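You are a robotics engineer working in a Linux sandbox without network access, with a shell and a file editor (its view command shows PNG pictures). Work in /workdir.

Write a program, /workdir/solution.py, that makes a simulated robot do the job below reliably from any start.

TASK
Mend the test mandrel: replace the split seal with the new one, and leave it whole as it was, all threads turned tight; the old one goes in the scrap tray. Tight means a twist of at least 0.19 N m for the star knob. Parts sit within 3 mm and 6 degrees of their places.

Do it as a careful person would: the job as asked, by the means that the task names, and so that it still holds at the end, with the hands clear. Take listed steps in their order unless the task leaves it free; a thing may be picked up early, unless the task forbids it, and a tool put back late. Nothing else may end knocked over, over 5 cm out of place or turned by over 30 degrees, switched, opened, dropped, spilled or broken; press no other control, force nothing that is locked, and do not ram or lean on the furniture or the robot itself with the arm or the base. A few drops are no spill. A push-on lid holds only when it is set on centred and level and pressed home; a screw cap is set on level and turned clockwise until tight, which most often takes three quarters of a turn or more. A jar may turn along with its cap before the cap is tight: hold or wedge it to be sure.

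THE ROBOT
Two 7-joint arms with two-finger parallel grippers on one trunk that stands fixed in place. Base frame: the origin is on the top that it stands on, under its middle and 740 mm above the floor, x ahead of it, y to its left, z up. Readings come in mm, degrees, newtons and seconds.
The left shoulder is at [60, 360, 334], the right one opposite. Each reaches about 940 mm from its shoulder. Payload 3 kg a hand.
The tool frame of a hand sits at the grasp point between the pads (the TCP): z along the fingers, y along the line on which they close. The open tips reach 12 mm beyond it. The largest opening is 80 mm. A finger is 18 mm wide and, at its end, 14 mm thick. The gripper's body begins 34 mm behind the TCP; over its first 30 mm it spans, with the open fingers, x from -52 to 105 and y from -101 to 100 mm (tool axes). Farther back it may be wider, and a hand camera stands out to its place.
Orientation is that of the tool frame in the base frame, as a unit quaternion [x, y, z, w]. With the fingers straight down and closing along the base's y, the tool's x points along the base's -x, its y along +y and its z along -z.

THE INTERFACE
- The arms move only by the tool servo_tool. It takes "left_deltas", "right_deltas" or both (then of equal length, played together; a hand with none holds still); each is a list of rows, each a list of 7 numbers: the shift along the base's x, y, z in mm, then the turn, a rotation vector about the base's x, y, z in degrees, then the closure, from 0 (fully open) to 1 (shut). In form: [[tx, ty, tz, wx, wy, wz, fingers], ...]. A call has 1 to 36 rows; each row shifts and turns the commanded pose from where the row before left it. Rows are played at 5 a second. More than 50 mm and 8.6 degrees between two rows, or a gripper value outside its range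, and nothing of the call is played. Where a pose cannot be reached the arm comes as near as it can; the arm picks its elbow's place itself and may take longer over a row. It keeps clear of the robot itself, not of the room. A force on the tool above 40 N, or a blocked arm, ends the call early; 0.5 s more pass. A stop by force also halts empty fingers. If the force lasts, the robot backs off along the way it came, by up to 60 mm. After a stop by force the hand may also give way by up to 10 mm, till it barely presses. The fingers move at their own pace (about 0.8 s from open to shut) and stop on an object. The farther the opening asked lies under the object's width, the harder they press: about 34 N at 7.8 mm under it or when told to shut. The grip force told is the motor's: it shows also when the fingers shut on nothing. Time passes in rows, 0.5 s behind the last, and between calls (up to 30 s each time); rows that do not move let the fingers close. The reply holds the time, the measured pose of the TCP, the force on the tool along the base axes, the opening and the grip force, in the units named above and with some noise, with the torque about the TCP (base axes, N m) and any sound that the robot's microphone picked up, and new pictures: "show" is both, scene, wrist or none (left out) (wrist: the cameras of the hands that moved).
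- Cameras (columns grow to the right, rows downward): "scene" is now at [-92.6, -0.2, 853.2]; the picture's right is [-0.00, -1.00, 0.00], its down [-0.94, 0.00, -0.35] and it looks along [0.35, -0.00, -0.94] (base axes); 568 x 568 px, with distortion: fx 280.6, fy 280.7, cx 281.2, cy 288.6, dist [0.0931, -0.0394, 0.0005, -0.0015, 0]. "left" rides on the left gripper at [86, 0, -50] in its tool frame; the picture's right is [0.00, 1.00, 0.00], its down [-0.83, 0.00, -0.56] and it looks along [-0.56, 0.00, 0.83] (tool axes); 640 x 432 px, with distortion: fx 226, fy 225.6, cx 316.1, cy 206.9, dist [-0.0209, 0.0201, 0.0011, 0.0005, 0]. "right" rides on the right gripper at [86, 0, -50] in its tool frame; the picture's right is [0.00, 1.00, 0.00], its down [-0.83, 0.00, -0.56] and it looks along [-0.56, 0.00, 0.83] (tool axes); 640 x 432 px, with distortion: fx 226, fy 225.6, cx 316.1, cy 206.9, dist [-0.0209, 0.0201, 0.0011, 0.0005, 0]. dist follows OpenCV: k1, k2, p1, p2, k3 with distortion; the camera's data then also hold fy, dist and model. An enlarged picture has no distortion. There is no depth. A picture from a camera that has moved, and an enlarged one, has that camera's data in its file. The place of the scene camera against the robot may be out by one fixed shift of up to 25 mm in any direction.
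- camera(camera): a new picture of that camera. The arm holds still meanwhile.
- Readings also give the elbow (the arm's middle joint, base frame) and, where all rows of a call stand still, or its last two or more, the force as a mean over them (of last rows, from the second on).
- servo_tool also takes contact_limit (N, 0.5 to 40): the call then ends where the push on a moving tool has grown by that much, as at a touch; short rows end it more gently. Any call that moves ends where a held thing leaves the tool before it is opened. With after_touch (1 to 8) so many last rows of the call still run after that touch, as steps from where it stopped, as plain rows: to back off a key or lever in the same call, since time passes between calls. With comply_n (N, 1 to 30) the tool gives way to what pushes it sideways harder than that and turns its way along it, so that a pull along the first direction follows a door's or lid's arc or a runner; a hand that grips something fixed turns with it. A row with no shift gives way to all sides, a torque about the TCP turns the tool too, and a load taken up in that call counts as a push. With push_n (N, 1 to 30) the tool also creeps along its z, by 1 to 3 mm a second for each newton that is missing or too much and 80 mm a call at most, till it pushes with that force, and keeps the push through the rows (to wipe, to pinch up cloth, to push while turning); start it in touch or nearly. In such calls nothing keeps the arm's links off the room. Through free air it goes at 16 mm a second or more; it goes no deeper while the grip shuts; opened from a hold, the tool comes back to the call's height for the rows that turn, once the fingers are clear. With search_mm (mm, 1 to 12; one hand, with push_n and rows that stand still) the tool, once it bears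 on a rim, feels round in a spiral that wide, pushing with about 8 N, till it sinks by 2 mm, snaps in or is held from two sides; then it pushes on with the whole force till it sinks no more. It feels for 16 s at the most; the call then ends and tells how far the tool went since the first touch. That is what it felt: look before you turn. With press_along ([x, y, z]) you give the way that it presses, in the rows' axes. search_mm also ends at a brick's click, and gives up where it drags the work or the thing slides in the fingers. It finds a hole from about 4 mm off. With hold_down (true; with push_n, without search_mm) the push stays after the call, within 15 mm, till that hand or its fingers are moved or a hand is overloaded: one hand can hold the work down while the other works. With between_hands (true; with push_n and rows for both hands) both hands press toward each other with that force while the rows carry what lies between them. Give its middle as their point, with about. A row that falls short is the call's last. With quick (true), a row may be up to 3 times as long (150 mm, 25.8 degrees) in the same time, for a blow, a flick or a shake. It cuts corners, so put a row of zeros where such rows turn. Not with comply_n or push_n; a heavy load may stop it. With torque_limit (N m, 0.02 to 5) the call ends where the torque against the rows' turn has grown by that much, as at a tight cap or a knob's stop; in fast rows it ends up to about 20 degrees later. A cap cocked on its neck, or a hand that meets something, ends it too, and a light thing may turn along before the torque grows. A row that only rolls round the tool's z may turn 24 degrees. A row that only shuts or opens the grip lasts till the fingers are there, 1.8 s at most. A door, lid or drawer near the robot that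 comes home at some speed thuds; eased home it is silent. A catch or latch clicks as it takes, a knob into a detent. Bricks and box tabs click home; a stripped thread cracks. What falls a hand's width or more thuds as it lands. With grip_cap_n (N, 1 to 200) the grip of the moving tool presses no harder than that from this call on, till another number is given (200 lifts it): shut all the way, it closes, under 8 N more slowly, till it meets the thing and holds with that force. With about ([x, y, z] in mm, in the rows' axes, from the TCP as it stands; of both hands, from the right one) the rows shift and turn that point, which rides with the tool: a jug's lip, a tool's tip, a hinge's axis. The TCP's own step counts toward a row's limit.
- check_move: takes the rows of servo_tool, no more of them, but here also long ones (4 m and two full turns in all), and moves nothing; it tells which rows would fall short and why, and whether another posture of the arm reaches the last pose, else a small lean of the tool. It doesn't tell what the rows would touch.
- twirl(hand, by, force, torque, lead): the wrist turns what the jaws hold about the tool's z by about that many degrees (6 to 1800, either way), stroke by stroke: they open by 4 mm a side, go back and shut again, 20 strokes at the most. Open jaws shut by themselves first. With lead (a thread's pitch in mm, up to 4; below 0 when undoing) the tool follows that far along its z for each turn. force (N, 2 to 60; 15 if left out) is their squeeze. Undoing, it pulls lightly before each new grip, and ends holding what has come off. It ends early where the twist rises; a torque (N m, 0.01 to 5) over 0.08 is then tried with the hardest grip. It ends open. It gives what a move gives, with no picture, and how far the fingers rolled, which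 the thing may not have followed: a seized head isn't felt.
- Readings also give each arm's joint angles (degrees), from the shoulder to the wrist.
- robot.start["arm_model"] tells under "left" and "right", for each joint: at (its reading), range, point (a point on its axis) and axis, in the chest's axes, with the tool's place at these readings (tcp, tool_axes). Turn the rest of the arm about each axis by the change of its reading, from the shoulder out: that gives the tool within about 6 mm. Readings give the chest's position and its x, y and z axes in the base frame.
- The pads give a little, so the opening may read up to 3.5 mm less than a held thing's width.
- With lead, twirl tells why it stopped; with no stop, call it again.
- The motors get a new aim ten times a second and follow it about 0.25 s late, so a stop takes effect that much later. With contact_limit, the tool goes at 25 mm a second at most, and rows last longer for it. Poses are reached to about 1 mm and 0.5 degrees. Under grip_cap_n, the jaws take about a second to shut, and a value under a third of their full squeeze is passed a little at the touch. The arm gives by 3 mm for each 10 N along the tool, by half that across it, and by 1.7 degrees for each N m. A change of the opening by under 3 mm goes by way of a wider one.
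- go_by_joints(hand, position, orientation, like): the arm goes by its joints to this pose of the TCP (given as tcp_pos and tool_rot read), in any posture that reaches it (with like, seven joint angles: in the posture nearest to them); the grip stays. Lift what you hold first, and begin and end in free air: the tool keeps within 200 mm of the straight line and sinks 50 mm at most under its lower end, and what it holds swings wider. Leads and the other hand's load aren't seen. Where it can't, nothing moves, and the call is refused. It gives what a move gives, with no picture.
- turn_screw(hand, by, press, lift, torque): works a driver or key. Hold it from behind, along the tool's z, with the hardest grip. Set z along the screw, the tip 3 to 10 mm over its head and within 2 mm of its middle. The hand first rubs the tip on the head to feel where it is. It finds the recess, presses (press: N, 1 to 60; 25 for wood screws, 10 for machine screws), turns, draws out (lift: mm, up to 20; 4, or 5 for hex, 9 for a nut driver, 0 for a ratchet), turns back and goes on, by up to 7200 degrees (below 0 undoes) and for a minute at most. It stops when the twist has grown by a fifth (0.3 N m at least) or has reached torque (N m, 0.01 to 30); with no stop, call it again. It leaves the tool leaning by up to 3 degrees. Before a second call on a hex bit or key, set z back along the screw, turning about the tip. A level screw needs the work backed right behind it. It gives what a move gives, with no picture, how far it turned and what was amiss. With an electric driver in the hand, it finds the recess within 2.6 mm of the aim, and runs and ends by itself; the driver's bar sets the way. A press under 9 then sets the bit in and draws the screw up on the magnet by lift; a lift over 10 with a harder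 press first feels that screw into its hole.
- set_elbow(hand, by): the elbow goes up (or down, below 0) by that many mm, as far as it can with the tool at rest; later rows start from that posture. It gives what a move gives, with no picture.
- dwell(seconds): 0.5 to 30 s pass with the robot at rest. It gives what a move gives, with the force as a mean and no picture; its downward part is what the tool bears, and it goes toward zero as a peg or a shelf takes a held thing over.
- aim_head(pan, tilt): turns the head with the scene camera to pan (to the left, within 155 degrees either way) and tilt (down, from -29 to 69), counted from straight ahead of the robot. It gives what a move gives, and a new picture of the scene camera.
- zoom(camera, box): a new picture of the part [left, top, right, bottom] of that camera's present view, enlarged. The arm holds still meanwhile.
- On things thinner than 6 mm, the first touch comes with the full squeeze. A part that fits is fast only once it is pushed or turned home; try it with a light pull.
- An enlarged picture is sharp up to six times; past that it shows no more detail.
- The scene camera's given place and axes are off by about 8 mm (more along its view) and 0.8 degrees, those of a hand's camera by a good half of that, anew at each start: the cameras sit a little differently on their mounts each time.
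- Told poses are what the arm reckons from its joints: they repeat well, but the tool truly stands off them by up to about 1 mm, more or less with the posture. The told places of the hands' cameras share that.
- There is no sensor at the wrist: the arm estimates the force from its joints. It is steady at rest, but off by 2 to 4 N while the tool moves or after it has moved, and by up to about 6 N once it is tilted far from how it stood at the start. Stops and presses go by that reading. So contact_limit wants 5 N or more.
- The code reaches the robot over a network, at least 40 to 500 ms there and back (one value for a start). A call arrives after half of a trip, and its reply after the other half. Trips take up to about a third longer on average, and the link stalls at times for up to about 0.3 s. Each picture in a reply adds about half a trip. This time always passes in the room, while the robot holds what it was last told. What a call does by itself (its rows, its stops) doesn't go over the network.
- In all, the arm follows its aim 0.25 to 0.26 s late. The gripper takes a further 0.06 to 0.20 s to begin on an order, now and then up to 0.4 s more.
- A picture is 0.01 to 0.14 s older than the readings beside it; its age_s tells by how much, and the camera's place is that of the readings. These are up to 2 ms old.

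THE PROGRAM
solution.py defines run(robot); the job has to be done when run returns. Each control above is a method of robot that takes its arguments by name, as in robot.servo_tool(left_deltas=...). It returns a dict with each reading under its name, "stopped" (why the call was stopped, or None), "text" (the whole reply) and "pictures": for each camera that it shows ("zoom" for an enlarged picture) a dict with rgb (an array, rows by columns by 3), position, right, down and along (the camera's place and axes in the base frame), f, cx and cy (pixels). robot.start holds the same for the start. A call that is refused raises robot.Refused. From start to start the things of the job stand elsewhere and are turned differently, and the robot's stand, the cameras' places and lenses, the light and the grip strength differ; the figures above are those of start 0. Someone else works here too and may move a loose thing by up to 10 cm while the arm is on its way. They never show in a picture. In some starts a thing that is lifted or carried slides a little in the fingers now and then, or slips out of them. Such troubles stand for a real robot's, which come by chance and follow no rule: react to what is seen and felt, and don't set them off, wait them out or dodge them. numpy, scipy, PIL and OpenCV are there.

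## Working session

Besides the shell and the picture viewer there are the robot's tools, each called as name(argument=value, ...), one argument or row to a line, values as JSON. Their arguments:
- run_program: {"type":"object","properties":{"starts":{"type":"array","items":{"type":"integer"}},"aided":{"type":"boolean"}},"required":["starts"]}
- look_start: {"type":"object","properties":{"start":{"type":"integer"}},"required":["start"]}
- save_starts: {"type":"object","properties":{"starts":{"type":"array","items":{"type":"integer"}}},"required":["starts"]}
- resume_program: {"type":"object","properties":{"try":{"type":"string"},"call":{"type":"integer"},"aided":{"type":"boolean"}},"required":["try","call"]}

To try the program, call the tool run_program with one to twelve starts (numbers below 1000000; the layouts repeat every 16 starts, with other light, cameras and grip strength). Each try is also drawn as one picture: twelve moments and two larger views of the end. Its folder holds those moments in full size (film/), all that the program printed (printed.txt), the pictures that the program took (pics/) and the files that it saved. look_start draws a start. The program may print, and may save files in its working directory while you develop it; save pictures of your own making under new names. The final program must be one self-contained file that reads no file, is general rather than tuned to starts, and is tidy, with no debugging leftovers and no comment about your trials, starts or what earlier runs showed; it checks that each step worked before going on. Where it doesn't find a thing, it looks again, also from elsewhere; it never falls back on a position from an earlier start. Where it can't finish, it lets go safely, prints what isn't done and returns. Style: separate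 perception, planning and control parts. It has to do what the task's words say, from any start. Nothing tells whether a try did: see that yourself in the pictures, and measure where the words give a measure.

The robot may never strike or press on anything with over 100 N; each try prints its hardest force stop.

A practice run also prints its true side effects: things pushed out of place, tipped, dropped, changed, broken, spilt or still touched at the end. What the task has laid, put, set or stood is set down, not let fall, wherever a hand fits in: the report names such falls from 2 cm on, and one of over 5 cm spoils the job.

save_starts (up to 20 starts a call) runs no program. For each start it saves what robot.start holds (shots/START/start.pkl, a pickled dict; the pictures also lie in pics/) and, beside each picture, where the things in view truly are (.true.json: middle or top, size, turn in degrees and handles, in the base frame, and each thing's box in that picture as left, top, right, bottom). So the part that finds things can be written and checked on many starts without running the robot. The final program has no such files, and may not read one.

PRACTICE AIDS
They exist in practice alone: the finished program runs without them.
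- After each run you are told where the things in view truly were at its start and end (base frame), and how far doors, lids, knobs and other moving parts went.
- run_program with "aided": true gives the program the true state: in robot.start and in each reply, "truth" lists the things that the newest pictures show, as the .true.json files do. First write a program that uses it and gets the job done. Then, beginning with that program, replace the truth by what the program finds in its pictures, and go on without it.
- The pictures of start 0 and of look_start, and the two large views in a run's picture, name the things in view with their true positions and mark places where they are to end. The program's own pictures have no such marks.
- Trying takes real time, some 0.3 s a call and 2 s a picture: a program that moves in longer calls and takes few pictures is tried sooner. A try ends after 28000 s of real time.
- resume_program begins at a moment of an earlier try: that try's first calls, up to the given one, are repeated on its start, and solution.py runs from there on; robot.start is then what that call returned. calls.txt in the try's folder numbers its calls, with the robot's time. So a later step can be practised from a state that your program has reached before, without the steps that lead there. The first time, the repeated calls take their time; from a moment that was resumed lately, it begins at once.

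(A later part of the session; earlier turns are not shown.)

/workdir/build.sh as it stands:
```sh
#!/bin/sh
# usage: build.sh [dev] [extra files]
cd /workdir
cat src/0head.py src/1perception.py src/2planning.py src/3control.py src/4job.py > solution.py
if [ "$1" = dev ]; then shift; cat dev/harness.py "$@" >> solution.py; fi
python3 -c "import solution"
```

View /workdir/pics/m.png

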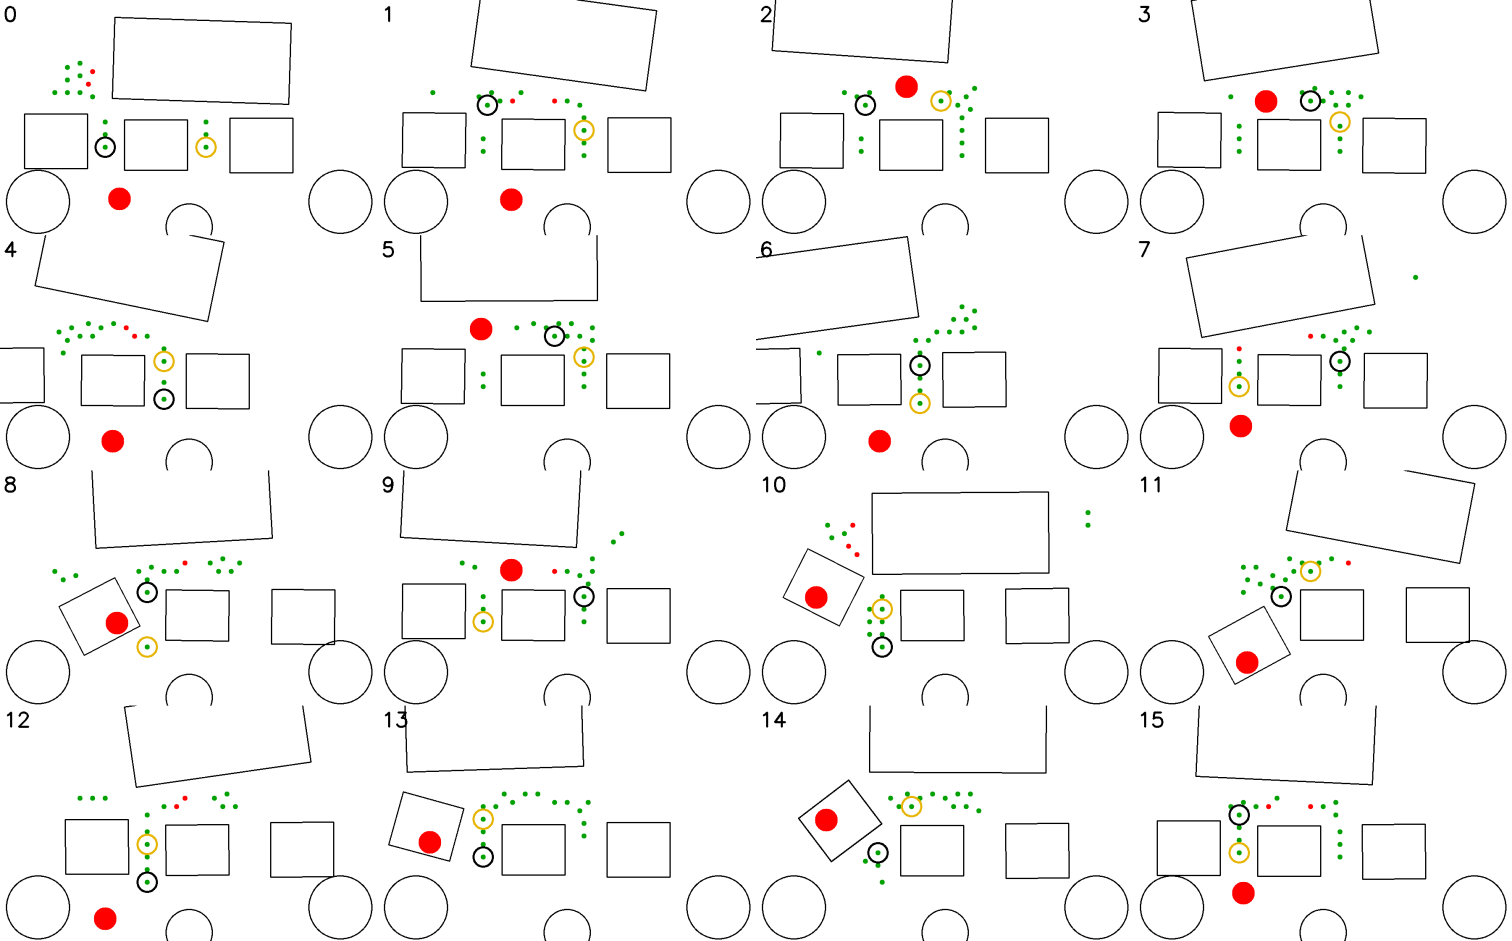

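```bash
cd /workdir && ./build.sh && awk 'length>108' src/*.py; rm -rf src_v8; cp -r src src_v8; md5sum solution.py
```

```text
2c1148c27d917a7e625955ba5a5746d4  solution.py
```

run_program(
  starts=[220,221,222,223,224,225,226,227,228,229,230,234],
)

```text
start 220: the program ran to its end; ended at 747 s after 223 calls; force stops 1, the hardest at 40 N; side effects: none; picture: runs/046_start220/film.png
truly, at the start (base frame, mm): distance sleeve middle [195.0, -20.0, 45.0], turned -90.0 degrees; backing ring middle [195.0, -20.0, 60.0], turned -90.0 degrees; seal middle [33.0, 200.0, 8.0], turned -113.0 degrees; pressure ring middle [195.0, -20.0, 88.0], turned -90.0 degrees; star knob middle [195.0, -20.0, 109.0], turned -90.0 degrees; split seal middle [195.0, -20.0, 73.0], turned -90.0 degrees; mandrel leaflet middle [470.0, -69.0, 133.0], turned -82.0 degrees
truly, at the end (base frame, mm): distance sleeve middle [195.0, -20.0, 45.0], turned -90.0 degrees; backing ring middle [195.0, -20.0, 60.0], turned -90.0 degrees; seal middle [195.0, -20.0, 73.0], turned -78.0 degrees; pressure ring middle [195.0, -20.0, 88.0], turned -78.0 degrees; star knob middle [195.0, -20.0, 109.0], turned -100.0 degrees; split seal middle [192.0, -272.0, 12.0], turned -107.0 degrees; scrap top [195.0, -270.0, 4.0], turned -90.0 degrees; mandrel leaflet middle [470.0, -69.0, 133.0], turned -82.0 degrees
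The mandrel is mended.

start 221: the program ran to its end; ended at 720 s after 223 calls; force stops 0; side effects: none; picture: runs/046_start221/film.png
truly, at the start (base frame, mm): seal middle [213.0, 327.0, 12.0], turned -115.0 degrees; pressure ring middle [195.0, 80.0, 88.0], turned -90.0 degrees; star knob middle [195.0, 80.0, 109.0], turned -90.0 degrees; split seal middle [195.0, 80.0, 73.0], turned -90.0 degrees; scrap top [195.0, -170.0, 4.0], turned -90.0 degrees; mandrel leaflet middle [483.0, 173.0, 133.0], turned -89.0 degrees; seal tray middle [252.0, 336.0, 11.0], turned -105.0 degrees
truly, at the end (base frame, mm): seal middle [195.0, 80.0, 73.0], turned -160.0 degrees; pressure ring middle [195.0, 80.0, 88.0], turned -91.0 degrees; star knob middle [195.0, 80.0, 109.0], turned -144.0 degrees; split seal middle [196.0, -169.0, 12.0], turned -108.0 degrees; scrap top [195.0, -170.0, 4.0], turned -90.0 degrees; scrap tray middle [195.0, -170.0, 11.0], turned -90.0 degrees; mandrel leaflet middle [483.0, 173.0, 133.0], turned -89.0 degrees
The mandrel is mended.

start 222: the program ran to its end; ended at 746 s after 223 calls; force stops 1, the hardest at 40 N; side effects: none; picture: runs/046_start222/film.png
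truly, at the start (base frame, mm): seal middle [269.0, 283.0, 12.0], turned 115.0 degrees; pressure ring middle [195.0, 30.0, 88.0], turned -90.0 degrees; star knob middle [195.0, 30.0, 109.0], turned -90.0 degrees; split seal middle [195.0, 30.0, 73.0], turned -90.0 degrees; scrap top [195.0, -220.0, 4.0], turned -90.0 degrees; mandrel leaflet middle [478.0, -31.0, 133.0], turned -90.0 degrees; seal tray middle [268.0, 251.0, 11.0], turned -53.0 degrees
truly, at the end (base frame, mm): seal middle [195.0, 30.0, 73.0], turned -126.0 degrees; pressure ring middle [195.0, 30.0, 88.0], turned -44.0 degrees; star knob middle [195.0, 30.0, 109.0], turned -70.0 degrees; split seal middle [193.0, -223.0, 12.0], turned -104.0 degrees; scrap top [195.0, -220.0, 4.0], turned -90.0 degrees; mandrel leaflet middle [478.0, -31.0, 133.0], turned -90.0 degrees; scrap tray middle [195.0, -220.0, 11.0], turned -90.0 degrees
The mandrel is mended.

start 223: the program ran to its end; ended at 720 s after 210 calls; force stops 0; side effects: none; picture: runs/046_start223/film.png
truly, at the start (base frame, mm): distance sleeve middle [195.0, 80.0, 45.0], turned -90.0 degrees; backing ring middle [195.0, 80.0, 60.0], turned -90.0 degrees; seal middle [98.0, 189.0, 8.0], turned 22.0 degrees; pressure ring middle [195.0, 80.0, 88.0], turned -90.0 degrees; star knob middle [195.0, 80.0, 109.0], turned -90.0 degrees; split seal middle [195.0, 80.0, 73.0], turned -90.0 degrees; scrap top [195.0, -170.0, 4.0], turned -90.0 degrees; mandrel leaflet middle [462.0, 86.0, 133.0], turned -93.0 degrees
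truly, at the end (base frame, mm): distance sleeve middle [195.0, 80.0, 45.0], turned -91.0 degrees; backing ring middle [195.0, 80.0, 60.0], turned -91.0 degrees; seal middle [195.0, 80.0, 73.0], turned 54.0 degrees; pressure ring middle [195.0, 80.0, 88.0], turned -101.0 degrees; star knob middle [195.0, 80.0, 108.0], turned 27.0 degrees; split seal middle [192.0, -169.0, 12.0], turned -107.0 degrees; scrap top [194.0, -169.0, 4.0], turned -90.0 degrees; mandrel leaflet middle [462.0, 86.0, 133.0], turned -93.0 degrees; scrap tray middle [194.0, -169.0, 11.0], turned -90.0 degrees
The mandrel is mended.

start 224: the program ran to its end; ended at 753 s after 218 calls; force stops 0; side effects: none; picture: runs/046_start224/film.png
truly, at the start (base frame, mm): distance sleeve middle [195.0, 80.0, 45.0], turned -90.0 degrees; backing ring middle [195.0, 80.0, 60.0], turned -90.0 degrees; seal middle [67.0, 168.0, 8.0], turned 25.0 degrees; pressure ring middle [195.0, 80.0, 88.0], turned -90.0 degrees; star knob middle [195.0, 80.0, 109.0], turned -90.0 degrees; split seal middle [195.0, 80.0, 73.0], turned -90.0 degrees; scrap top [195.0, -170.0, 4.0], turned -90.0 degrees; mandrel leaflet middle [396.0, -28.0, 133.0], turned -92.0 degrees
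truly, at the end (base frame, mm): distance sleeve middle [195.0, 80.0, 45.0], turned -90.0 degrees; backing ring middle [195.0, 80.0, 60.0], turned -90.0 degrees; seal middle [195.0, 80.0, 73.0], turned 29.0 degrees; pressure ring middle [195.0, 80.0, 88.0], turned -96.0 degrees; star knob middle [195.0, 80.0, 108.0], turned -101.0 degrees; split seal middle [195.0, -169.0, 12.0], turned -117.0 degrees; scrap top [195.0, -170.0, 4.0], turned -90.0 degrees; mandrel leaflet middle [396.0, -28.0, 133.0], turned -92.0 degrees; scrap tray middle [195.0, -170.0, 11.0], turned -90.0 degrees
The mandrel is mended.

start 225: the program ran to its end; ended at 805 s after 263 calls; force stops 0; side effects: none; picture: runs/046_start225/film.png
truly, at the start (base frame, mm): distance sleeve middle [195.0, 80.0, 45.0], turned -90.0 degrees; backing ring middle [195.0, 80.0, 60.0], turned -90.0 degrees; seal middle [63.0, 134.0, 8.0], turned -10.0 degrees; pressure ring middle [195.0, 80.0, 88.0], turned -90.0 degrees; star knob middle [195.0, 80.0, 109.0], turned -90.0 degrees; split seal middle [195.0, 80.0, 73.0], turned -90.0 degrees; scrap top [195.0, -170.0, 4.0], turned -90.0 degrees; mandrel leaflet middle [447.0, 11.0, 133.0], turned -98.0 degrees
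truly, at the end (base frame, mm): distance sleeve middle [195.0, 80.0, 45.0], turned -92.0 degrees; backing ring middle [195.0, 80.0, 60.0], turned -92.0 degrees; seal middle [195.0, 80.0, 73.0], turned 82.0 degrees; pressure ring middle [195.0, 80.0, 88.0], turned -19.0 degrees; star knob middle [195.0, 80.0, 108.0], turned -105.0 degrees; split seal middle [197.0, -171.0, 12.0], turned -110.0 degrees; scrap top [195.0, -170.0, 4.0], turned -90.0 degrees; mandrel leaflet middle [447.0, 11.0, 133.0], turned -98.0 degrees; scrap tray middle [195.0, -170.0, 11.0], turned -90.0 degrees
Trouble: the pressure ring did not come along.
The mandrel is mended.

start 226: the program ran to its end; ended at 716 s after 226 calls; force stops 0; side effects: none; picture: runs/046_start226/film.png
truly, at the start (base frame, mm): distance sleeve middle [195.0, 80.0, 45.0], turned -90.0 degrees; backing ring middle [195.0, 80.0, 60.0], turned -90.0 degrees; seal middle [334.0, 93.0, 8.0], turned -50.0 degrees; pressure ring middle [195.0, 80.0, 88.0], turned -90.0 degrees; star knob middle [195.0, 80.0, 109.0], turned -90.0 degrees; split seal middle [195.0, 80.0, 73.0], turned -90.0 degrees; scrap top [195.0, -170.0, 4.0], turned -90.0 degrees; mandrel leaflet middle [502.0, 197.0, 133.0], turned -94.0 degrees
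truly, at the end (base frame, mm): distance sleeve middle [195.0, 80.0, 45.0], turned -90.0 degrees; backing ring middle [195.0, 80.0, 60.0], turned -90.0 degrees; seal middle [195.0, 80.0, 73.0], turned 100.0 degrees; pressure ring middle [195.0, 80.0, 88.0], turned -91.0 degrees; star knob middle [195.0, 80.0, 109.0], turned 126.0 degrees; split seal middle [197.0, -168.0, 12.0], turned -107.0 degrees; scrap top [195.0, -170.0, 4.0], turned -90.0 degrees; scrap tray middle [195.0, -170.0, 11.0], turned -90.0 degrees
The mandrel is mended.

start 227: the program ran to its end; ended at 723 s after 217 calls; force stops 0; side effects: none; picture: runs/046_start227/film.png
truly, at the start (base frame, mm): seal middle [298.0, 136.0, 8.0], turned 179.0 degrees; pressure ring middle [195.0, 80.0, 88.0], turned -90.0 degrees; star knob middle [195.0, 80.0, 109.0], turned -90.0 degrees; split seal middle [195.0, 80.0, 73.0], turned -90.0 degrees; scrap top [195.0, -170.0, 4.0], turned -90.0 degrees; mandrel leaflet middle [475.0, 93.0, 133.0], turned -81.0 degrees; seal tray middle [205.0, 320.0, 11.0], turned -90.0 degrees
truly, at the end (base frame, mm): seal middle [195.0, 80.0, 73.0], turned -51.0 degrees; pressure ring middle [195.0, 80.0, 88.0], turned -94.0 degrees; star knob middle [195.0, 80.0, 108.0], turned 14.0 degrees; split seal middle [196.0, -171.0, 12.0], turned -113.0 degrees; scrap top [195.0, -170.0, 4.0], turned -90.0 degrees; mandrel leaflet middle [475.0, 93.0, 133.0], turned -81.0 degrees; scrap tray middle [195.0, -170.0, 11.0], turned -90.0 degrees
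The mandrel is mended.

start 228: the program ran to its end; ended at 675 s after 196 calls; force stops 0; side effects: none; picture: runs/046_start228/film.png
truly, at the start (base frame, mm): distance sleeve middle [195.0, 180.0, 45.0], turned -90.0 degrees; backing ring middle [195.0, 180.0, 60.0], turned -90.0 degrees; seal middle [51.0, 179.0, 8.0], turned 92.0 degrees; pressure ring middle [195.0, 180.0, 88.0], turned -90.0 degrees; star knob middle [195.0, 180.0, 109.0], turned -90.0 degrees; split seal middle [195.0, 180.0, 73.0], turned -90.0 degrees; mandrel leaflet middle [471.0, 143.0, 133.0], turned -102.0 degrees; seal tray middle [205.0, 420.0, 11.0], turned -90.0 degrees
truly, at the end (base frame, mm): distance sleeve middle [195.0, 180.0, 45.0], turned -90.0 degrees; backing ring middle [195.0, 180.0, 60.0], turned -90.0 degrees; seal middle [195.0, 180.0, 73.0], turned 88.0 degrees; pressure ring middle [195.0, 180.0, 88.0], turned -90.0 degrees; star knob middle [195.0, 180.0, 109.0], turned 39.0 degrees; split seal middle [196.0, -71.0, 12.0], turned -86.0 degrees; scrap top [195.0, -70.0, 4.0], turned -90.0 degrees; scrap tray middle [195.0, -70.0, 11.0], turned -90.0 degrees; mandrel leaflet middle [471.0, 143.0, 133.0], turned -102.0 degrees
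The mandrel is mended.

start 229: the program ran to its end; ended at 735 s after 243 calls; force stops 0; side effects: none; picture: runs/046_start229/film.png
truly, at the start (base frame, mm): seal middle [317.0, 205.0, 8.0], turned 48.0 degrees; pressure ring middle [195.0, 80.0, 88.0], turned -90.0 degrees; star knob middle [195.0, 80.0, 109.0], turned -90.0 degrees; split seal middle [195.0, 80.0, 73.0], turned -90.0 degrees; scrap top [195.0, -170.0, 4.0], turned -90.0 degrees; mandrel leaflet middle [481.0, 138.0, 133.0], turned -90.0 degrees
truly, at the end (base frame, mm): seal middle [195.0, 80.0, 73.0], turned 171.0 degrees; pressure ring middle [195.0, 80.0, 88.0], turned -90.0 degrees; star knob middle [195.0, 80.0, 109.0], turned -145.0 degrees; split seal middle [195.0, -170.0, 12.0], turned -107.0 degrees; scrap top [195.0, -170.0, 4.0], turned -90.0 degrees; mandrel leaflet middle [481.0, 138.0, 133.0], turned -90.0 degrees; scrap tray middle [195.0, -170.0, 11.0], turned -90.0 degrees
Trouble: the star knob is not where it was.
The mandrel is mended.

start 230: the program ran to its end; ended at 755 s after 332 calls; force stops 0; side effects: none; picture: runs/046_start230/film.png
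truly, at the start (base frame, mm): distance sleeve middle [195.0, 180.0, 45.0], turned -90.0 degrees; backing ring middle [195.0, 180.0, 60.0], turned -90.0 degrees; seal middle [49.0, 157.0, 8.0], turned -52.0 degrees; pressure ring middle [195.0, 180.0, 88.0], turned -90.0 degrees; star knob middle [195.0, 180.0, 109.0], turned -90.0 degrees; split seal middle [195.0, 180.0, 73.0], turned -90.0 degrees; scrap top [195.0, -70.0, 4.0], turned -90.0 degrees; mandrel leaflet middle [412.0, 282.0, 133.0], turned -83.0 degrees; seal tray middle [205.0, 420.0, 11.0], turned -90.0 degrees
truly, at the end (base frame, mm): distance sleeve middle [195.0, 180.0, 45.0], turned -91.0 degrees; seal middle [195.0, 180.0, 73.0], turned -63.0 degrees; pressure ring middle [195.0, 180.0, 88.0], turned -9.0 degrees; star knob middle [195.0, 180.0, 109.0], turned 22.0 degrees; split seal middle [195.0, -71.0, 12.0], turned -87.0 degrees; scrap top [195.0, -70.0, 4.0], turned -90.0 degrees; scrap tray middle [195.0, -70.0, 11.0], turned -90.0 degrees
Trouble: the pressure ring is not where it was.
Trouble: the right hand finds no way to its goal.
The mandrel is mended.

start 234: the program ran to its end; ended at 719 s after 214 calls; force stops 0; side effects: none; picture: runs/046_start234/film.png
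truly, at the start (base frame, mm): distance sleeve middle [195.0, 30.0, 45.0], turned -90.0 degrees; seal middle [240.0, 307.0, 12.0], turned -93.0 degrees; pressure ring middle [195.0, 30.0, 88.0], turned -90.0 degrees; star knob middle [195.0, 30.0, 109.0], turned -90.0 degrees; split seal middle [195.0, 30.0, 73.0], turned -90.0 degrees; scrap top [195.0, -220.0, 4.0], turned -90.0 degrees; mandrel leaflet middle [393.0, -36.0, 133.0], turned -90.0 degrees; seal tray middle [266.0, 291.0, 11.0], turned -117.0 degrees
truly, at the end (base frame, mm): distance sleeve middle [195.0, 30.0, 45.0], turned -90.0 degrees; seal middle [195.0, 30.0, 73.0], turned -112.0 degrees; pressure ring middle [195.0, 30.0, 88.0], turned 4.0 degrees; star knob middle [195.0, 30.0, 108.0], turned -9.0 degrees; split seal middle [196.0, -220.0, 12.0], turned -105.0 degrees; scrap top [195.0, -220.0, 4.0], turned -90.0 degrees; mandrel leaflet middle [393.0, -36.0, 133.0], turned -90.0 degrees; scrap tray middle [195.0, -220.0, 11.0], turned -90.0 degrees
The mandrel is mended.
```

```bash
cd /workdir; grep -i -n "stop\|limit" runs/046_start220/calls.txt runs/046_start222/calls.txt | head; grep -H "passed its limit" runs/0[23]*/log.txt | sed 's/  */ /g' | cut -c1-260 | head -30
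```

```text
runs/024_start8/log.txt: 248 842.3 twirl r 0 {'by': 360, 'force': 25, 'lead': 1.5, 'torque': 0.30400000000000005} [195. -19.5 113. ] [96. -0.4 0.1] F [-1.3 -3.4 5. ] Tz -0.4 w 44.1 20.6 q [ 16 -4 54 162 10 20 -35] the force on the tool passed its limit at 40 N
runs/024_start8/log.txt: 272 893.3 servo r 1 [195.1 -20.4 113.2] [89.4 0.1 0.2] F [-2.1 -1.2 5.3] Tz -0.28 w 44.8 29.8 q [ 17 -4 54 162 10 20 -28] stopped in row 1 (right hand): the force on the tool passed its limit at 40 N (the readings are from after the st
runs/026_start10/log.txt: 43 254.8 twirl r 0 {'by': -360, 'force': 25, 'lead': -1.5} [194.9 27.4 122.2] [-98.1 0.1 -0.7] F [-1.3 -0.5 0.3] Tz 0.11 w 45.5 24.1 q [ -4 6 72 154 -13 24 -182] the force on the tool passed its limit at 44 N (the readings are from af
runs/026_start10/log.txt: 45 257.0 servo r 7 {'contact_limit': 22} [194.8 27.2 121.8] [-97.9 0.2 -0. ] F [ 0.1 -9.5 15.5] Tz 0.05 w 45.2 41.9 q [ -4 6 72 154 -14 24 -181] stopped in row 2 (right hand): the force on the tool passed its limit at 40 N (the readin
runs/026_start10/log.txt: 495 1051.3 twirl r 0 {'by': -360, 'force': 25, 'lead': -1.5} [194.2 29.1 127.4] [-141.2 -0.1 0.3] F [ 1.3 -0.7 -1.5] Tz -0.22 w 44.8 41.4 q [ 98 1 -26 154 1 25 -148] the force on the tool passed its limit at 40 N (the readings are fro
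runs/028_start1/log.txt: 93 338.7 servo r 1 [280.1 199.8 12.3] [133.5 0.3 0. ] F [0.2 1. 2.7] Tz 0.01 w 58.8 0.0 q [-74 -50 142 110 49 38 -95] stopped in row 1 (right hand): the force on the tool passed its limit at 40 N (the readings are from after the stop);
runs/028_start8/log.txt: 368 1034.5 twirl r 0 {'by': 360, 'force': 25, 'lead': 1.5, 'torque': 0.30400000000000005} [194.6 -19.8 113.1] [-59.1 -0.6 -0.1] F [3.3 0.2 2.2] Tz -0.13 w 44.1 23.6 q [ -1 -6 73 162 16 21 116] the force on the tool passed its limit at 
runs/029_start101/log.txt: 209 732.6 twirl r 0 {'by': 360, 'force': 25, 'lead': 1.5, 'torque': 0.30400000000000005} [194.9 79.8 113.2] [107.6 0.2 0.3] F [ 0.1 1.2 -1.9] Tz -0.08 w 45.6 23.8 q [ 54 10 18 145 -7 26 -30] the force on the tool passed its limit at 
runs/029_start110/log.txt: 41 269.1 twirl r 0 {'by': -360, 'force': 25, 'lead': -1.5} [194.9 29.7 121. ] [-65.7 0.3 0.1] F [-2.3 -2.8 1.2] Tz 0.09 w 45.6 21.4 q [ -8 10 75 153 -24 26 -207] the force on the tool passed its limit at 40 N (the readings are from a
runs/030_start42/log.txt: 403 1047.3 twirl r 0 {'by': 360, 'force': 25, 'lead': 1.5, 'torque': 0.30400000000000005} [194.9 29.9 113. ] [100. 0.2 0. ] F [3.4 0.7 0.4] Tz -0.03 w 44.2 21.9 q [ 34 5 35 154 -7 22 -24] the force on the tool passed its limit at 40 N
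runs/030_start42/log.txt: 410 1065.5 servo r 1 [194.8 30.4 113.2] [99.7 0. 0. ] F [ 1.8 2.9 -1.6] Tz 0.11 w 44.0 40.7 q [ 34 5 35 154 -7 22 -24] stopped in row 1 (right hand): the force on the tool passed its limit at 40 N (the readings are from after the stop
runs/033_start127/log.txt: 290 634.4 servo r 10 {'contact_limit': 7} [194.6 80.1 123. ] [123.5 9.7 0.1] F [ 2.2 0.2 -1.2] Tz -0.05 w 44.2 37.2 q [ 48 11 26 140 -20 38 -33] stopped in row 8 (right hand): the force on the tool passed its limit at 40 N (the readi
runs/035_start0/log.txt: 559 1047.2 servo r 8 {'contact_limit': 8} [195.3 -38.9 46.3] [42.9 8.5 -0.3] F [2.7 1.8 0.9] Tz -0.07 w 13.6 34.6 q [117 17 -42 156 41 24 -7] stopped in row 8 (right hand): the force on the tool passed its limit at 40 N (the readings a
runs/035_start0/log.txt: 605 1095.0 servo r 15 {'contact_limit': 7} [195.7 -39.8 46.3] [42.8 8.7 0.1] F [2. 0.8 1.6] Tz -0.05 w 13.6 33.8 q [114 16 -40 156 40 24 -7] stopped in row 10 (right hand): the force on the tool passed its limit at 40 N (the readings a
runs/035_start5/log.txt: 355 976.7 twirl r 0 {'by': 360, 'force': 25, 'lead': 1.5, 'torque': 0.30400000000000005} [194.6 80.4 112.5] [116. 0.4 0.3] F [2.3 0.1 0.1] Tz -0.06 w 44.3 27.2 q [ 32 13 38 144 -17 27 -30] the force on the tool passed its limit at 40 N
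runs/035_start5/log.txt: 358 986.6 twirl r 0 {'by': 360, 'force': 25, 'lead': 1.5, 'torque': 0.30400000000000005} [194.8 80.5 113.5] [115.7 -0.4 -0. ] F [ 1.1 -1.8 2.8] Tz -0.07 w 44.3 27.5 q [ 32 12 38 145 -17 26 -31] the force on the tool passed its limit at
```

View /workdir/runs/046_start230/film.png

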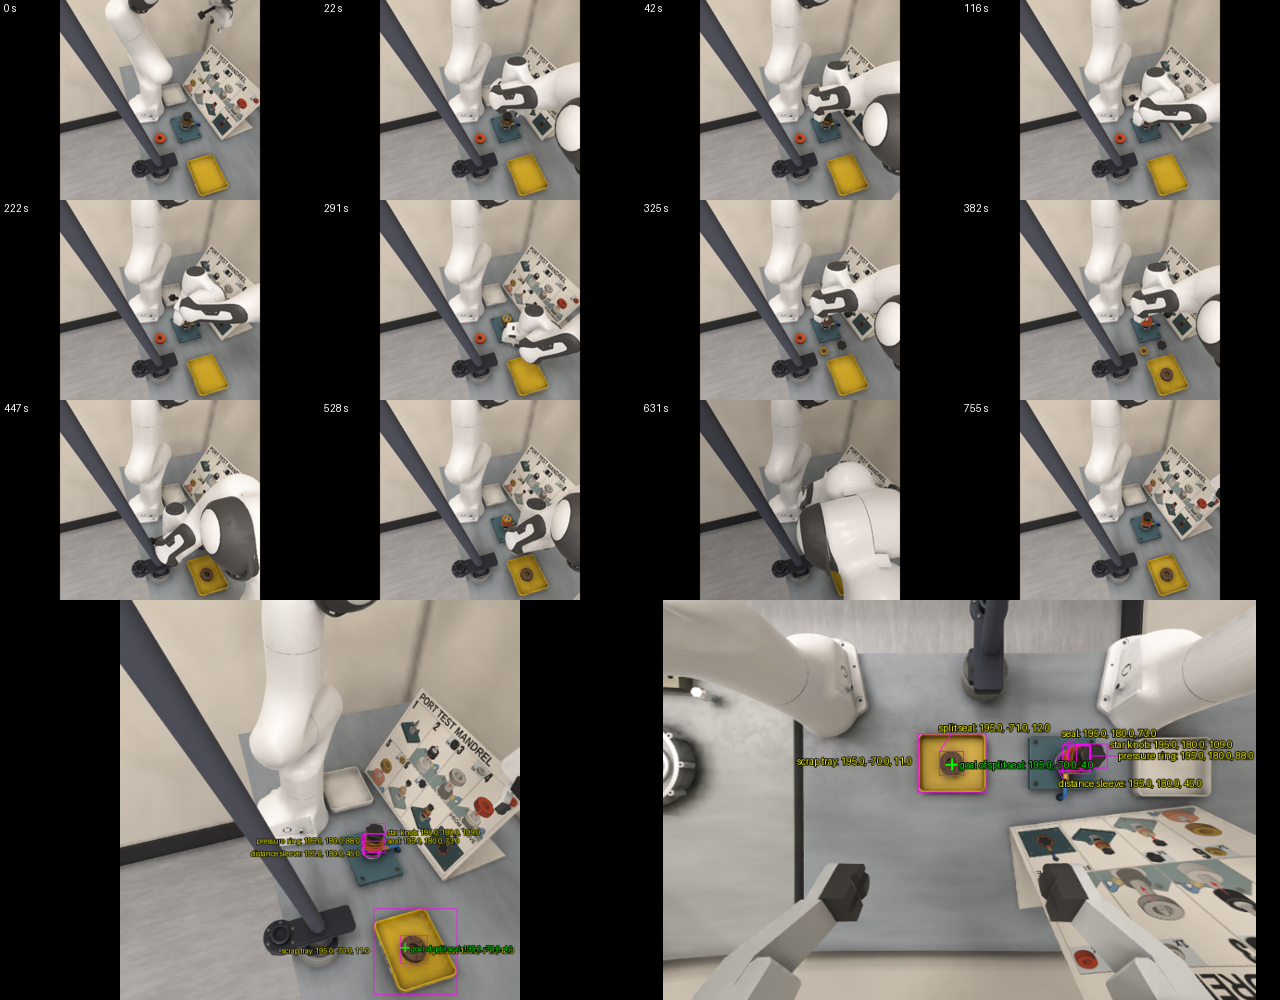

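run_program(
  starts=[231,232,233,235,236,237,240,244,246,250,256,266],
)

```text
start 231: the program ran to its end; ended at 718 s after 223 calls; force stops 0; side effects: none; picture: runs/047_start231/film.png
truly, at the start (base frame, mm): seal middle [84.0, 198.0, 8.0], turned -152.0 degrees; pressure ring middle [195.0, 80.0, 88.0], turned -90.0 degrees; star knob middle [195.0, 80.0, 109.0], turned -90.0 degrees; split seal middle [195.0, 80.0, 73.0], turned -90.0 degrees; scrap top [195.0, -170.0, 4.0], turned -90.0 degrees; mandrel leaflet middle [431.0, 104.0, 133.0], turned -79.0 degrees; seal tray middle [205.0, 320.0, 11.0], turned -90.0 degrees
truly, at the end (base frame, mm): seal middle [195.0, 80.0, 73.0], turned -111.0 degrees; pressure ring middle [195.0, 80.0, 88.0], turned -91.0 degrees; star knob middle [195.0, 80.0, 109.0], turned -146.0 degrees; split seal middle [194.0, -171.0, 12.0], turned -107.0 degrees; scrap top [195.0, -170.0, 4.0], turned -90.0 degrees; mandrel leaflet middle [431.0, 104.0, 133.0], turned -79.0 degrees; scrap tray middle [195.0, -170.0, 11.0], turned -90.0 degrees
The mandrel is mended.

start 232: the program ran to its end; ended at 794 s after 231 calls; force stops 0; side effects: none; picture: runs/047_start232/film.png
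truly, at the start (base frame, mm): seal middle [177.0, 173.0, 12.0], turned 152.0 degrees; pressure ring middle [195.0, -20.0, 88.0], turned -90.0 degrees; star knob middle [195.0, -20.0, 109.0], turned -90.0 degrees; split seal middle [195.0, -20.0, 73.0], turned -90.0 degrees; scrap top [195.0, -270.0, 4.0], turned -90.0 degrees; mandrel leaflet middle [465.0, 21.0, 133.0], turned -86.0 degrees
truly, at the end (base frame, mm): seal middle [195.0, -20.0, 73.0], turned -91.0 degrees; pressure ring middle [195.0, -20.0, 88.0], turned -95.0 degrees; star knob middle [195.0, -20.0, 108.0], turned 77.0 degrees; split seal middle [196.0, -270.0, 12.0], turned -112.0 degrees; scrap top [195.0, -270.0, 4.0], turned -90.0 degrees; mandrel leaflet middle [465.0, 21.0, 133.0], turned -86.0 degrees
The mandrel is mended.

start 233: the program ran to its end; ended at 722 s after 224 calls; force stops 0; side effects: none; picture: runs/047_start233/film.png
truly, at the start (base frame, mm): distance sleeve middle [195.0, 80.0, 45.0], turned -90.0 degrees; backing ring middle [195.0, 80.0, 60.0], turned -90.0 degrees; seal middle [304.0, 134.0, 8.0], turned 94.0 degrees; pressure ring middle [195.0, 80.0, 88.0], turned -90.0 degrees; star knob middle [195.0, 80.0, 109.0], turned -90.0 degrees; split seal middle [195.0, 80.0, 73.0], turned -90.0 degrees; scrap top [195.0, -170.0, 4.0], turned -90.0 degrees; mandrel leaflet middle [466.0, 185.0, 133.0], turned -93.0 degrees; seal tray middle [205.0, 320.0, 11.0], turned -90.0 degrees
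truly, at the end (base frame, mm): distance sleeve middle [195.0, 80.0, 45.0], turned -90.0 degrees; backing ring middle [195.0, 80.0, 60.0], turned -90.0 degrees; seal middle [195.0, 80.0, 73.0], turned -139.0 degrees; pressure ring middle [195.0, 80.0, 88.0], turned -91.0 degrees; star knob middle [195.0, 80.0, 108.0], turned 25.0 degrees; split seal middle [196.0, -171.0, 12.0], turned -107.0 degrees; scrap top [195.0, -170.0, 4.0], turned -90.0 degrees; scrap tray middle [195.0, -170.0, 11.0], turned -90.0 degrees; mandrel leaflet middle [466.0, 185.0, 133.0], turned -93.0 degrees
The mandrel is mended.

start 235: the program ran to its end; ended at 772 s after 238 calls; force stops 0; side effects: none; picture: runs/047_start235/film.png
truly, at the start (base frame, mm): seal middle [81.0, 184.0, 12.0], turned -112.0 degrees; pressure ring middle [195.0, -20.0, 88.0], turned -90.0 degrees; star knob middle [195.0, -20.0, 109.0], turned -90.0 degrees; split seal middle [195.0, -20.0, 73.0], turned -90.0 degrees; scrap top [195.0, -270.0, 4.0], turned -90.0 degrees; mandrel leaflet middle [453.0, -133.0, 133.0], turned -101.0 degrees
truly, at the end (base frame, mm): seal middle [195.0, -20.0, 73.0], turned -45.0 degrees; pressure ring middle [195.0, -20.0, 88.0], turned -90.0 degrees; star knob middle [195.0, -20.0, 108.0], turned -69.0 degrees; split seal middle [195.0, -269.0, 12.0], turned -113.0 degrees; scrap top [195.0, -270.0, 4.0], turned -90.0 degrees; mandrel leaflet middle [453.0, -133.0, 133.0], turned -101.0 degrees
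The mandrel is mended.

start 236: the program ran to its end; ended at 964 s after 494 calls; force stops 0; side effects: none; picture: runs/047_start236/film.png
truly, at the start (base frame, mm): distance sleeve middle [195.0, -20.0, 45.0], turned -90.0 degrees; backing ring middle [195.0, -20.0, 60.0], turned -90.0 degrees; seal middle [33.0, 200.0, 8.0], turned -113.0 degrees; pressure ring middle [195.0, -20.0, 88.0], turned -90.0 degrees; star knob middle [195.0, -20.0, 109.0], turned -90.0 degrees; split seal middle [195.0, -20.0, 73.0], turned -90.0 degrees; scrap top [195.0, -270.0, 4.0], turned -90.0 degrees; mandrel leaflet middle [470.0, -69.0, 133.0], turned -82.0 degrees; scrap tray middle [195.0, -270.0, 11.0], turned -90.0 degrees
truly, at the end (base frame, mm): distance sleeve middle [195.0, -20.0, 45.0], turned -90.0 degrees; backing ring middle [195.0, -20.0, 60.0], turned -90.0 degrees; seal middle [50.0, 280.0, 8.0], turned -121.0 degrees; pressure ring middle [118.0, 101.0, 7.0], turned 40.0 degrees; star knob middle [179.0, -145.0, 13.0], turned -55.0 degrees; split seal middle [196.0, -270.0, 12.0], turned -112.0 degrees; scrap top [195.0, -270.0, 4.0], turned -90.0 degrees; mandrel leaflet middle [470.0, -69.0, 133.0], turned -82.0 degrees
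Trouble: the right arm was stopped: stopped in row 14 (right hand): the held thing left the tool; the commanded pose is now the measured one.
Trouble: the fingers shut to 0 mm, not on the new seal.
Trouble: the new seal is not where it was.
Trouble: the new seal is nowhere to be seen.
Trouble: the new seal is nowhere to be seen.
Trouble: the new seal is nowhere to be seen.
Trouble: the new seal is nowhere to be seen.
Trouble: the new seal is nowhere to be seen.
Trouble: the new seal is nowhere to be seen.
Trouble: the new seal is nowhere to be seen.
Trouble: the new seal is nowhere to be seen.
Not done: fit the new seal; refit the pressure ring; screw the star knob on tight; see that the trays stand where they stood; see that the split seal still lies in the scrap tray.

start 237: the program ran to its end; ended at 839 s after 251 calls; force stops 0; side effects: none; picture: runs/047_start237/film.png
truly, at the start (base frame, mm): seal middle [213.0, 327.0, 12.0], turned -115.0 degrees; pressure ring middle [195.0, 80.0, 88.0], turned -90.0 degrees; star knob middle [195.0, 80.0, 109.0], turned -90.0 degrees; split seal middle [195.0, 80.0, 73.0], turned -90.0 degrees; scrap top [195.0, -170.0, 4.0], turned -90.0 degrees; mandrel leaflet middle [483.0, 173.0, 133.0], turned -89.0 degrees; seal tray middle [252.0, 336.0, 11.0], turned -105.0 degrees
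truly, at the end (base frame, mm): seal middle [195.0, 80.0, 73.0], turned -162.0 degrees; pressure ring middle [195.0, 80.0, 88.0], turned -95.0 degrees; star knob middle [195.0, 80.0, 108.0], turned 63.0 degrees; split seal middle [194.0, -171.0, 12.0], turned -107.0 degrees; scrap top [195.0, -170.0, 4.0], turned -90.0 degrees; scrap tray middle [195.0, -170.0, 11.0], turned -90.0 degrees; mandrel leaflet middle [483.0, 173.0, 133.0], turned -89.0 degrees
Trouble: the star knob is not where it was.
The mandrel is mended.

start 240: the program ran to its end; ended at 784 s after 274 calls; force stops 0; side effects: none; picture: runs/047_start240/film.png
truly, at the start (base frame, mm): seal middle [67.0, 168.0, 8.0], turned 25.0 degrees; pressure ring middle [195.0, 80.0, 88.0], turned -90.0 degrees; star knob middle [195.0, 80.0, 109.0], turned -90.0 degrees; split seal middle [195.0, 80.0, 73.0], turned -90.0 degrees; scrap top [195.0, -170.0, 4.0], turned -90.0 degrees; mandrel leaflet middle [396.0, -28.0, 133.0], turned -92.0 degrees; seal tray middle [205.0, 320.0, 11.0], turned -90.0 degrees; scrap tray middle [195.0, -170.0, 11.0], turned -90.0 degrees
truly, at the end (base frame, mm): seal middle [195.0, 80.0, 73.0], turned 48.0 degrees; pressure ring middle [195.0, 80.0, 88.0], turned 79.0 degrees; star knob middle [195.0, 80.0, 109.0], turned -96.0 degrees; split seal middle [194.0, -171.0, 12.0], turned -117.0 degrees; scrap top [195.0, -170.0, 4.0], turned -90.0 degrees; mandrel leaflet middle [396.0, -28.0, 133.0], turned -92.0 degrees; scrap tray middle [195.0, -170.0, 11.0], turned -90.0 degrees
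Trouble: the star knob did not come along.
Trouble: the right arm was stopped: stopped in row 7 (right hand): the held thing left the tool; the commanded pose is now the measured one.
The mandrel is mended.

start 244: the program ran to its end; ended at 691 s after 201 calls; force stops 0; side effects: none; picture: runs/047_start244/film.png
truly, at the start (base frame, mm): distance sleeve middle [195.0, 180.0, 45.0], turned -90.0 degrees; backing ring middle [195.0, 180.0, 60.0], turned -90.0 degrees; seal middle [51.0, 179.0, 8.0], turned 92.0 degrees; pressure ring middle [195.0, 180.0, 88.0], turned -90.0 degrees; star knob middle [195.0, 180.0, 109.0], turned -90.0 degrees; split seal middle [195.0, 180.0, 73.0], turned -90.0 degrees; scrap top [195.0, -70.0, 4.0], turned -90.0 degrees; mandrel leaflet middle [471.0, 143.0, 133.0], turned -102.0 degrees
truly, at the end (base frame, mm): distance sleeve middle [195.0, 180.0, 45.0], turned -92.0 degrees; backing ring middle [195.0, 180.0, 60.0], turned -92.0 degrees; seal middle [195.0, 180.0, 73.0], turned 85.0 degrees; pressure ring middle [195.0, 180.0, 88.0], turned -96.0 degrees; star knob middle [195.0, 180.0, 109.0], turned -1.0 degrees; split seal middle [196.0, -70.0, 12.0], turned -87.0 degrees; scrap top [195.0, -70.0, 4.0], turned -90.0 degrees; scrap tray middle [195.0, -70.0, 11.0], turned -90.0 degrees; mandrel leaflet middle [471.0, 143.0, 133.0], turned -102.0 degrees
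The mandrel is mended.

start 246: the program ran to its end; ended at 701 s after 202 calls; force stops 0; side effects: none; picture: runs/047_start246/film.png
truly, at the start (base frame, mm): distance sleeve middle [195.0, 180.0, 45.0], turned -90.0 degrees; backing ring middle [195.0, 180.0, 60.0], turned -90.0 degrees; seal middle [49.0, 157.0, 8.0], turned -52.0 degrees; pressure ring middle [195.0, 180.0, 88.0], turned -90.0 degrees; star knob middle [195.0, 180.0, 109.0], turned -90.0 degrees; split seal middle [195.0, 180.0, 73.0], turned -90.0 degrees; scrap top [195.0, -70.0, 4.0], turned -90.0 degrees; mandrel leaflet middle [412.0, 282.0, 133.0], turned -83.0 degrees
truly, at the end (base frame, mm): distance sleeve middle [195.0, 180.0, 45.0], turned -90.0 degrees; backing ring middle [195.0, 180.0, 60.0], turned -90.0 degrees; seal middle [195.0, 180.0, 73.0], turned -67.0 degrees; pressure ring middle [195.0, 180.0, 88.0], turned -91.0 degrees; star knob middle [195.0, 180.0, 109.0], turned 5.0 degrees; split seal middle [193.0, -70.0, 12.0], turned -86.0 degrees; scrap top [195.0, -70.0, 4.0], turned -90.0 degrees; scrap tray middle [195.0, -70.0, 11.0], turned -90.0 degrees
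The mandrel is mended.

start 250: the program ran to its end; ended at 732 s after 232 calls; force stops 0; side effects: none; picture: runs/047_start250/film.png
truly, at the start (base frame, mm): seal middle [240.0, 307.0, 12.0], turned -93.0 degrees; pressure ring middle [195.0, 30.0, 88.0], turned -90.0 degrees; star knob middle [195.0, 30.0, 109.0], turned -90.0 degrees; split seal middle [195.0, 30.0, 73.0], turned -90.0 degrees; scrap top [195.0, -220.0, 4.0], turned -90.0 degrees; mandrel leaflet middle [393.0, -37.0, 133.0], turned -90.0 degrees; seal tray middle [266.0, 290.0, 11.0], turned -117.0 degrees
truly, at the end (base frame, mm): seal middle [195.0, 30.0, 73.0], turned -112.0 degrees; pressure ring middle [195.0, 30.0, 88.0], turned -63.0 degrees; star knob middle [195.0, 30.0, 109.0], turned -26.0 degrees; split seal middle [195.0, -222.0, 12.0], turned -105.0 degrees; scrap top [195.0, -220.0, 4.0], turned -90.0 degrees; mandrel leaflet middle [393.0, -37.0, 133.0], turned -90.0 degrees; scrap tray middle [195.0, -220.0, 11.0], turned -90.0 degrees
The mandrel is mended.

start 256: the program ran to its end; ended at 740 s after 218 calls; force stops 0; side effects: none; picture: runs/047_start256/film.png
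truly, at the start (base frame, mm): seal middle [67.0, 168.0, 8.0], turned 25.0 degrees; pressure ring middle [195.0, 80.0, 88.0], turned -90.0 degrees; star knob middle [195.0, 80.0, 109.0], turned -90.0 degrees; split seal middle [195.0, 80.0, 73.0], turned -90.0 degrees; scrap top [195.0, -170.0, 4.0], turned -90.0 degrees; mandrel leaflet middle [396.0, -28.0, 133.0], turned -92.0 degrees; seal tray middle [205.0, 320.0, 11.0], turned -90.0 degrees
truly, at the end (base frame, mm): seal middle [195.0, 80.0, 73.0], turned 83.0 degrees; pressure ring middle [195.0, 80.0, 88.0], turned -80.0 degrees; star knob middle [195.0, 80.0, 108.0], turned -98.0 degrees; split seal middle [195.0, -168.0, 12.0], turned -117.0 degrees; scrap top [195.0, -170.0, 4.0], turned -90.0 degrees; mandrel leaflet middle [396.0, -28.0, 133.0], turned -92.0 degrees; scrap tray middle [195.0, -170.0, 11.0], turned -90.0 degrees
The mandrel is mended.

start 266: the program ran to its end; ended at 836 s after 214 calls; force stops 0; side effects: none; picture: runs/047_start266/film.png
truly, at the start (base frame, mm): distance sleeve middle [195.0, 30.0, 45.0], turned -90.0 degrees; seal middle [240.0, 307.0, 12.0], turned -93.0 degrees; pressure ring middle [195.0, 30.0, 88.0], turned -90.0 degrees; star knob middle [195.0, 30.0, 109.0], turned -90.0 degrees; split seal middle [195.0, 30.0, 73.0], turned -90.0 degrees; mandrel leaflet middle [393.0, -37.0, 133.0], turned -90.0 degrees
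truly, at the end (base frame, mm): seal middle [195.0, 30.0, 73.0], turned -111.0 degrees; pressure ring middle [195.0, 30.0, 88.0], turned -90.0 degrees; star knob middle [195.0, 30.0, 108.0], turned -113.0 degrees; split seal middle [197.0, -221.0, 12.0], turned -104.0 degrees; scrap top [195.0, -220.0, 4.0], turned -90.0 degrees; mandrel leaflet middle [393.0, -37.0, 133.0], turned -90.0 degrees; scrap tray middle [195.0, -220.0, 11.0], turned -90.0 degrees
The mandrel is mended.
```

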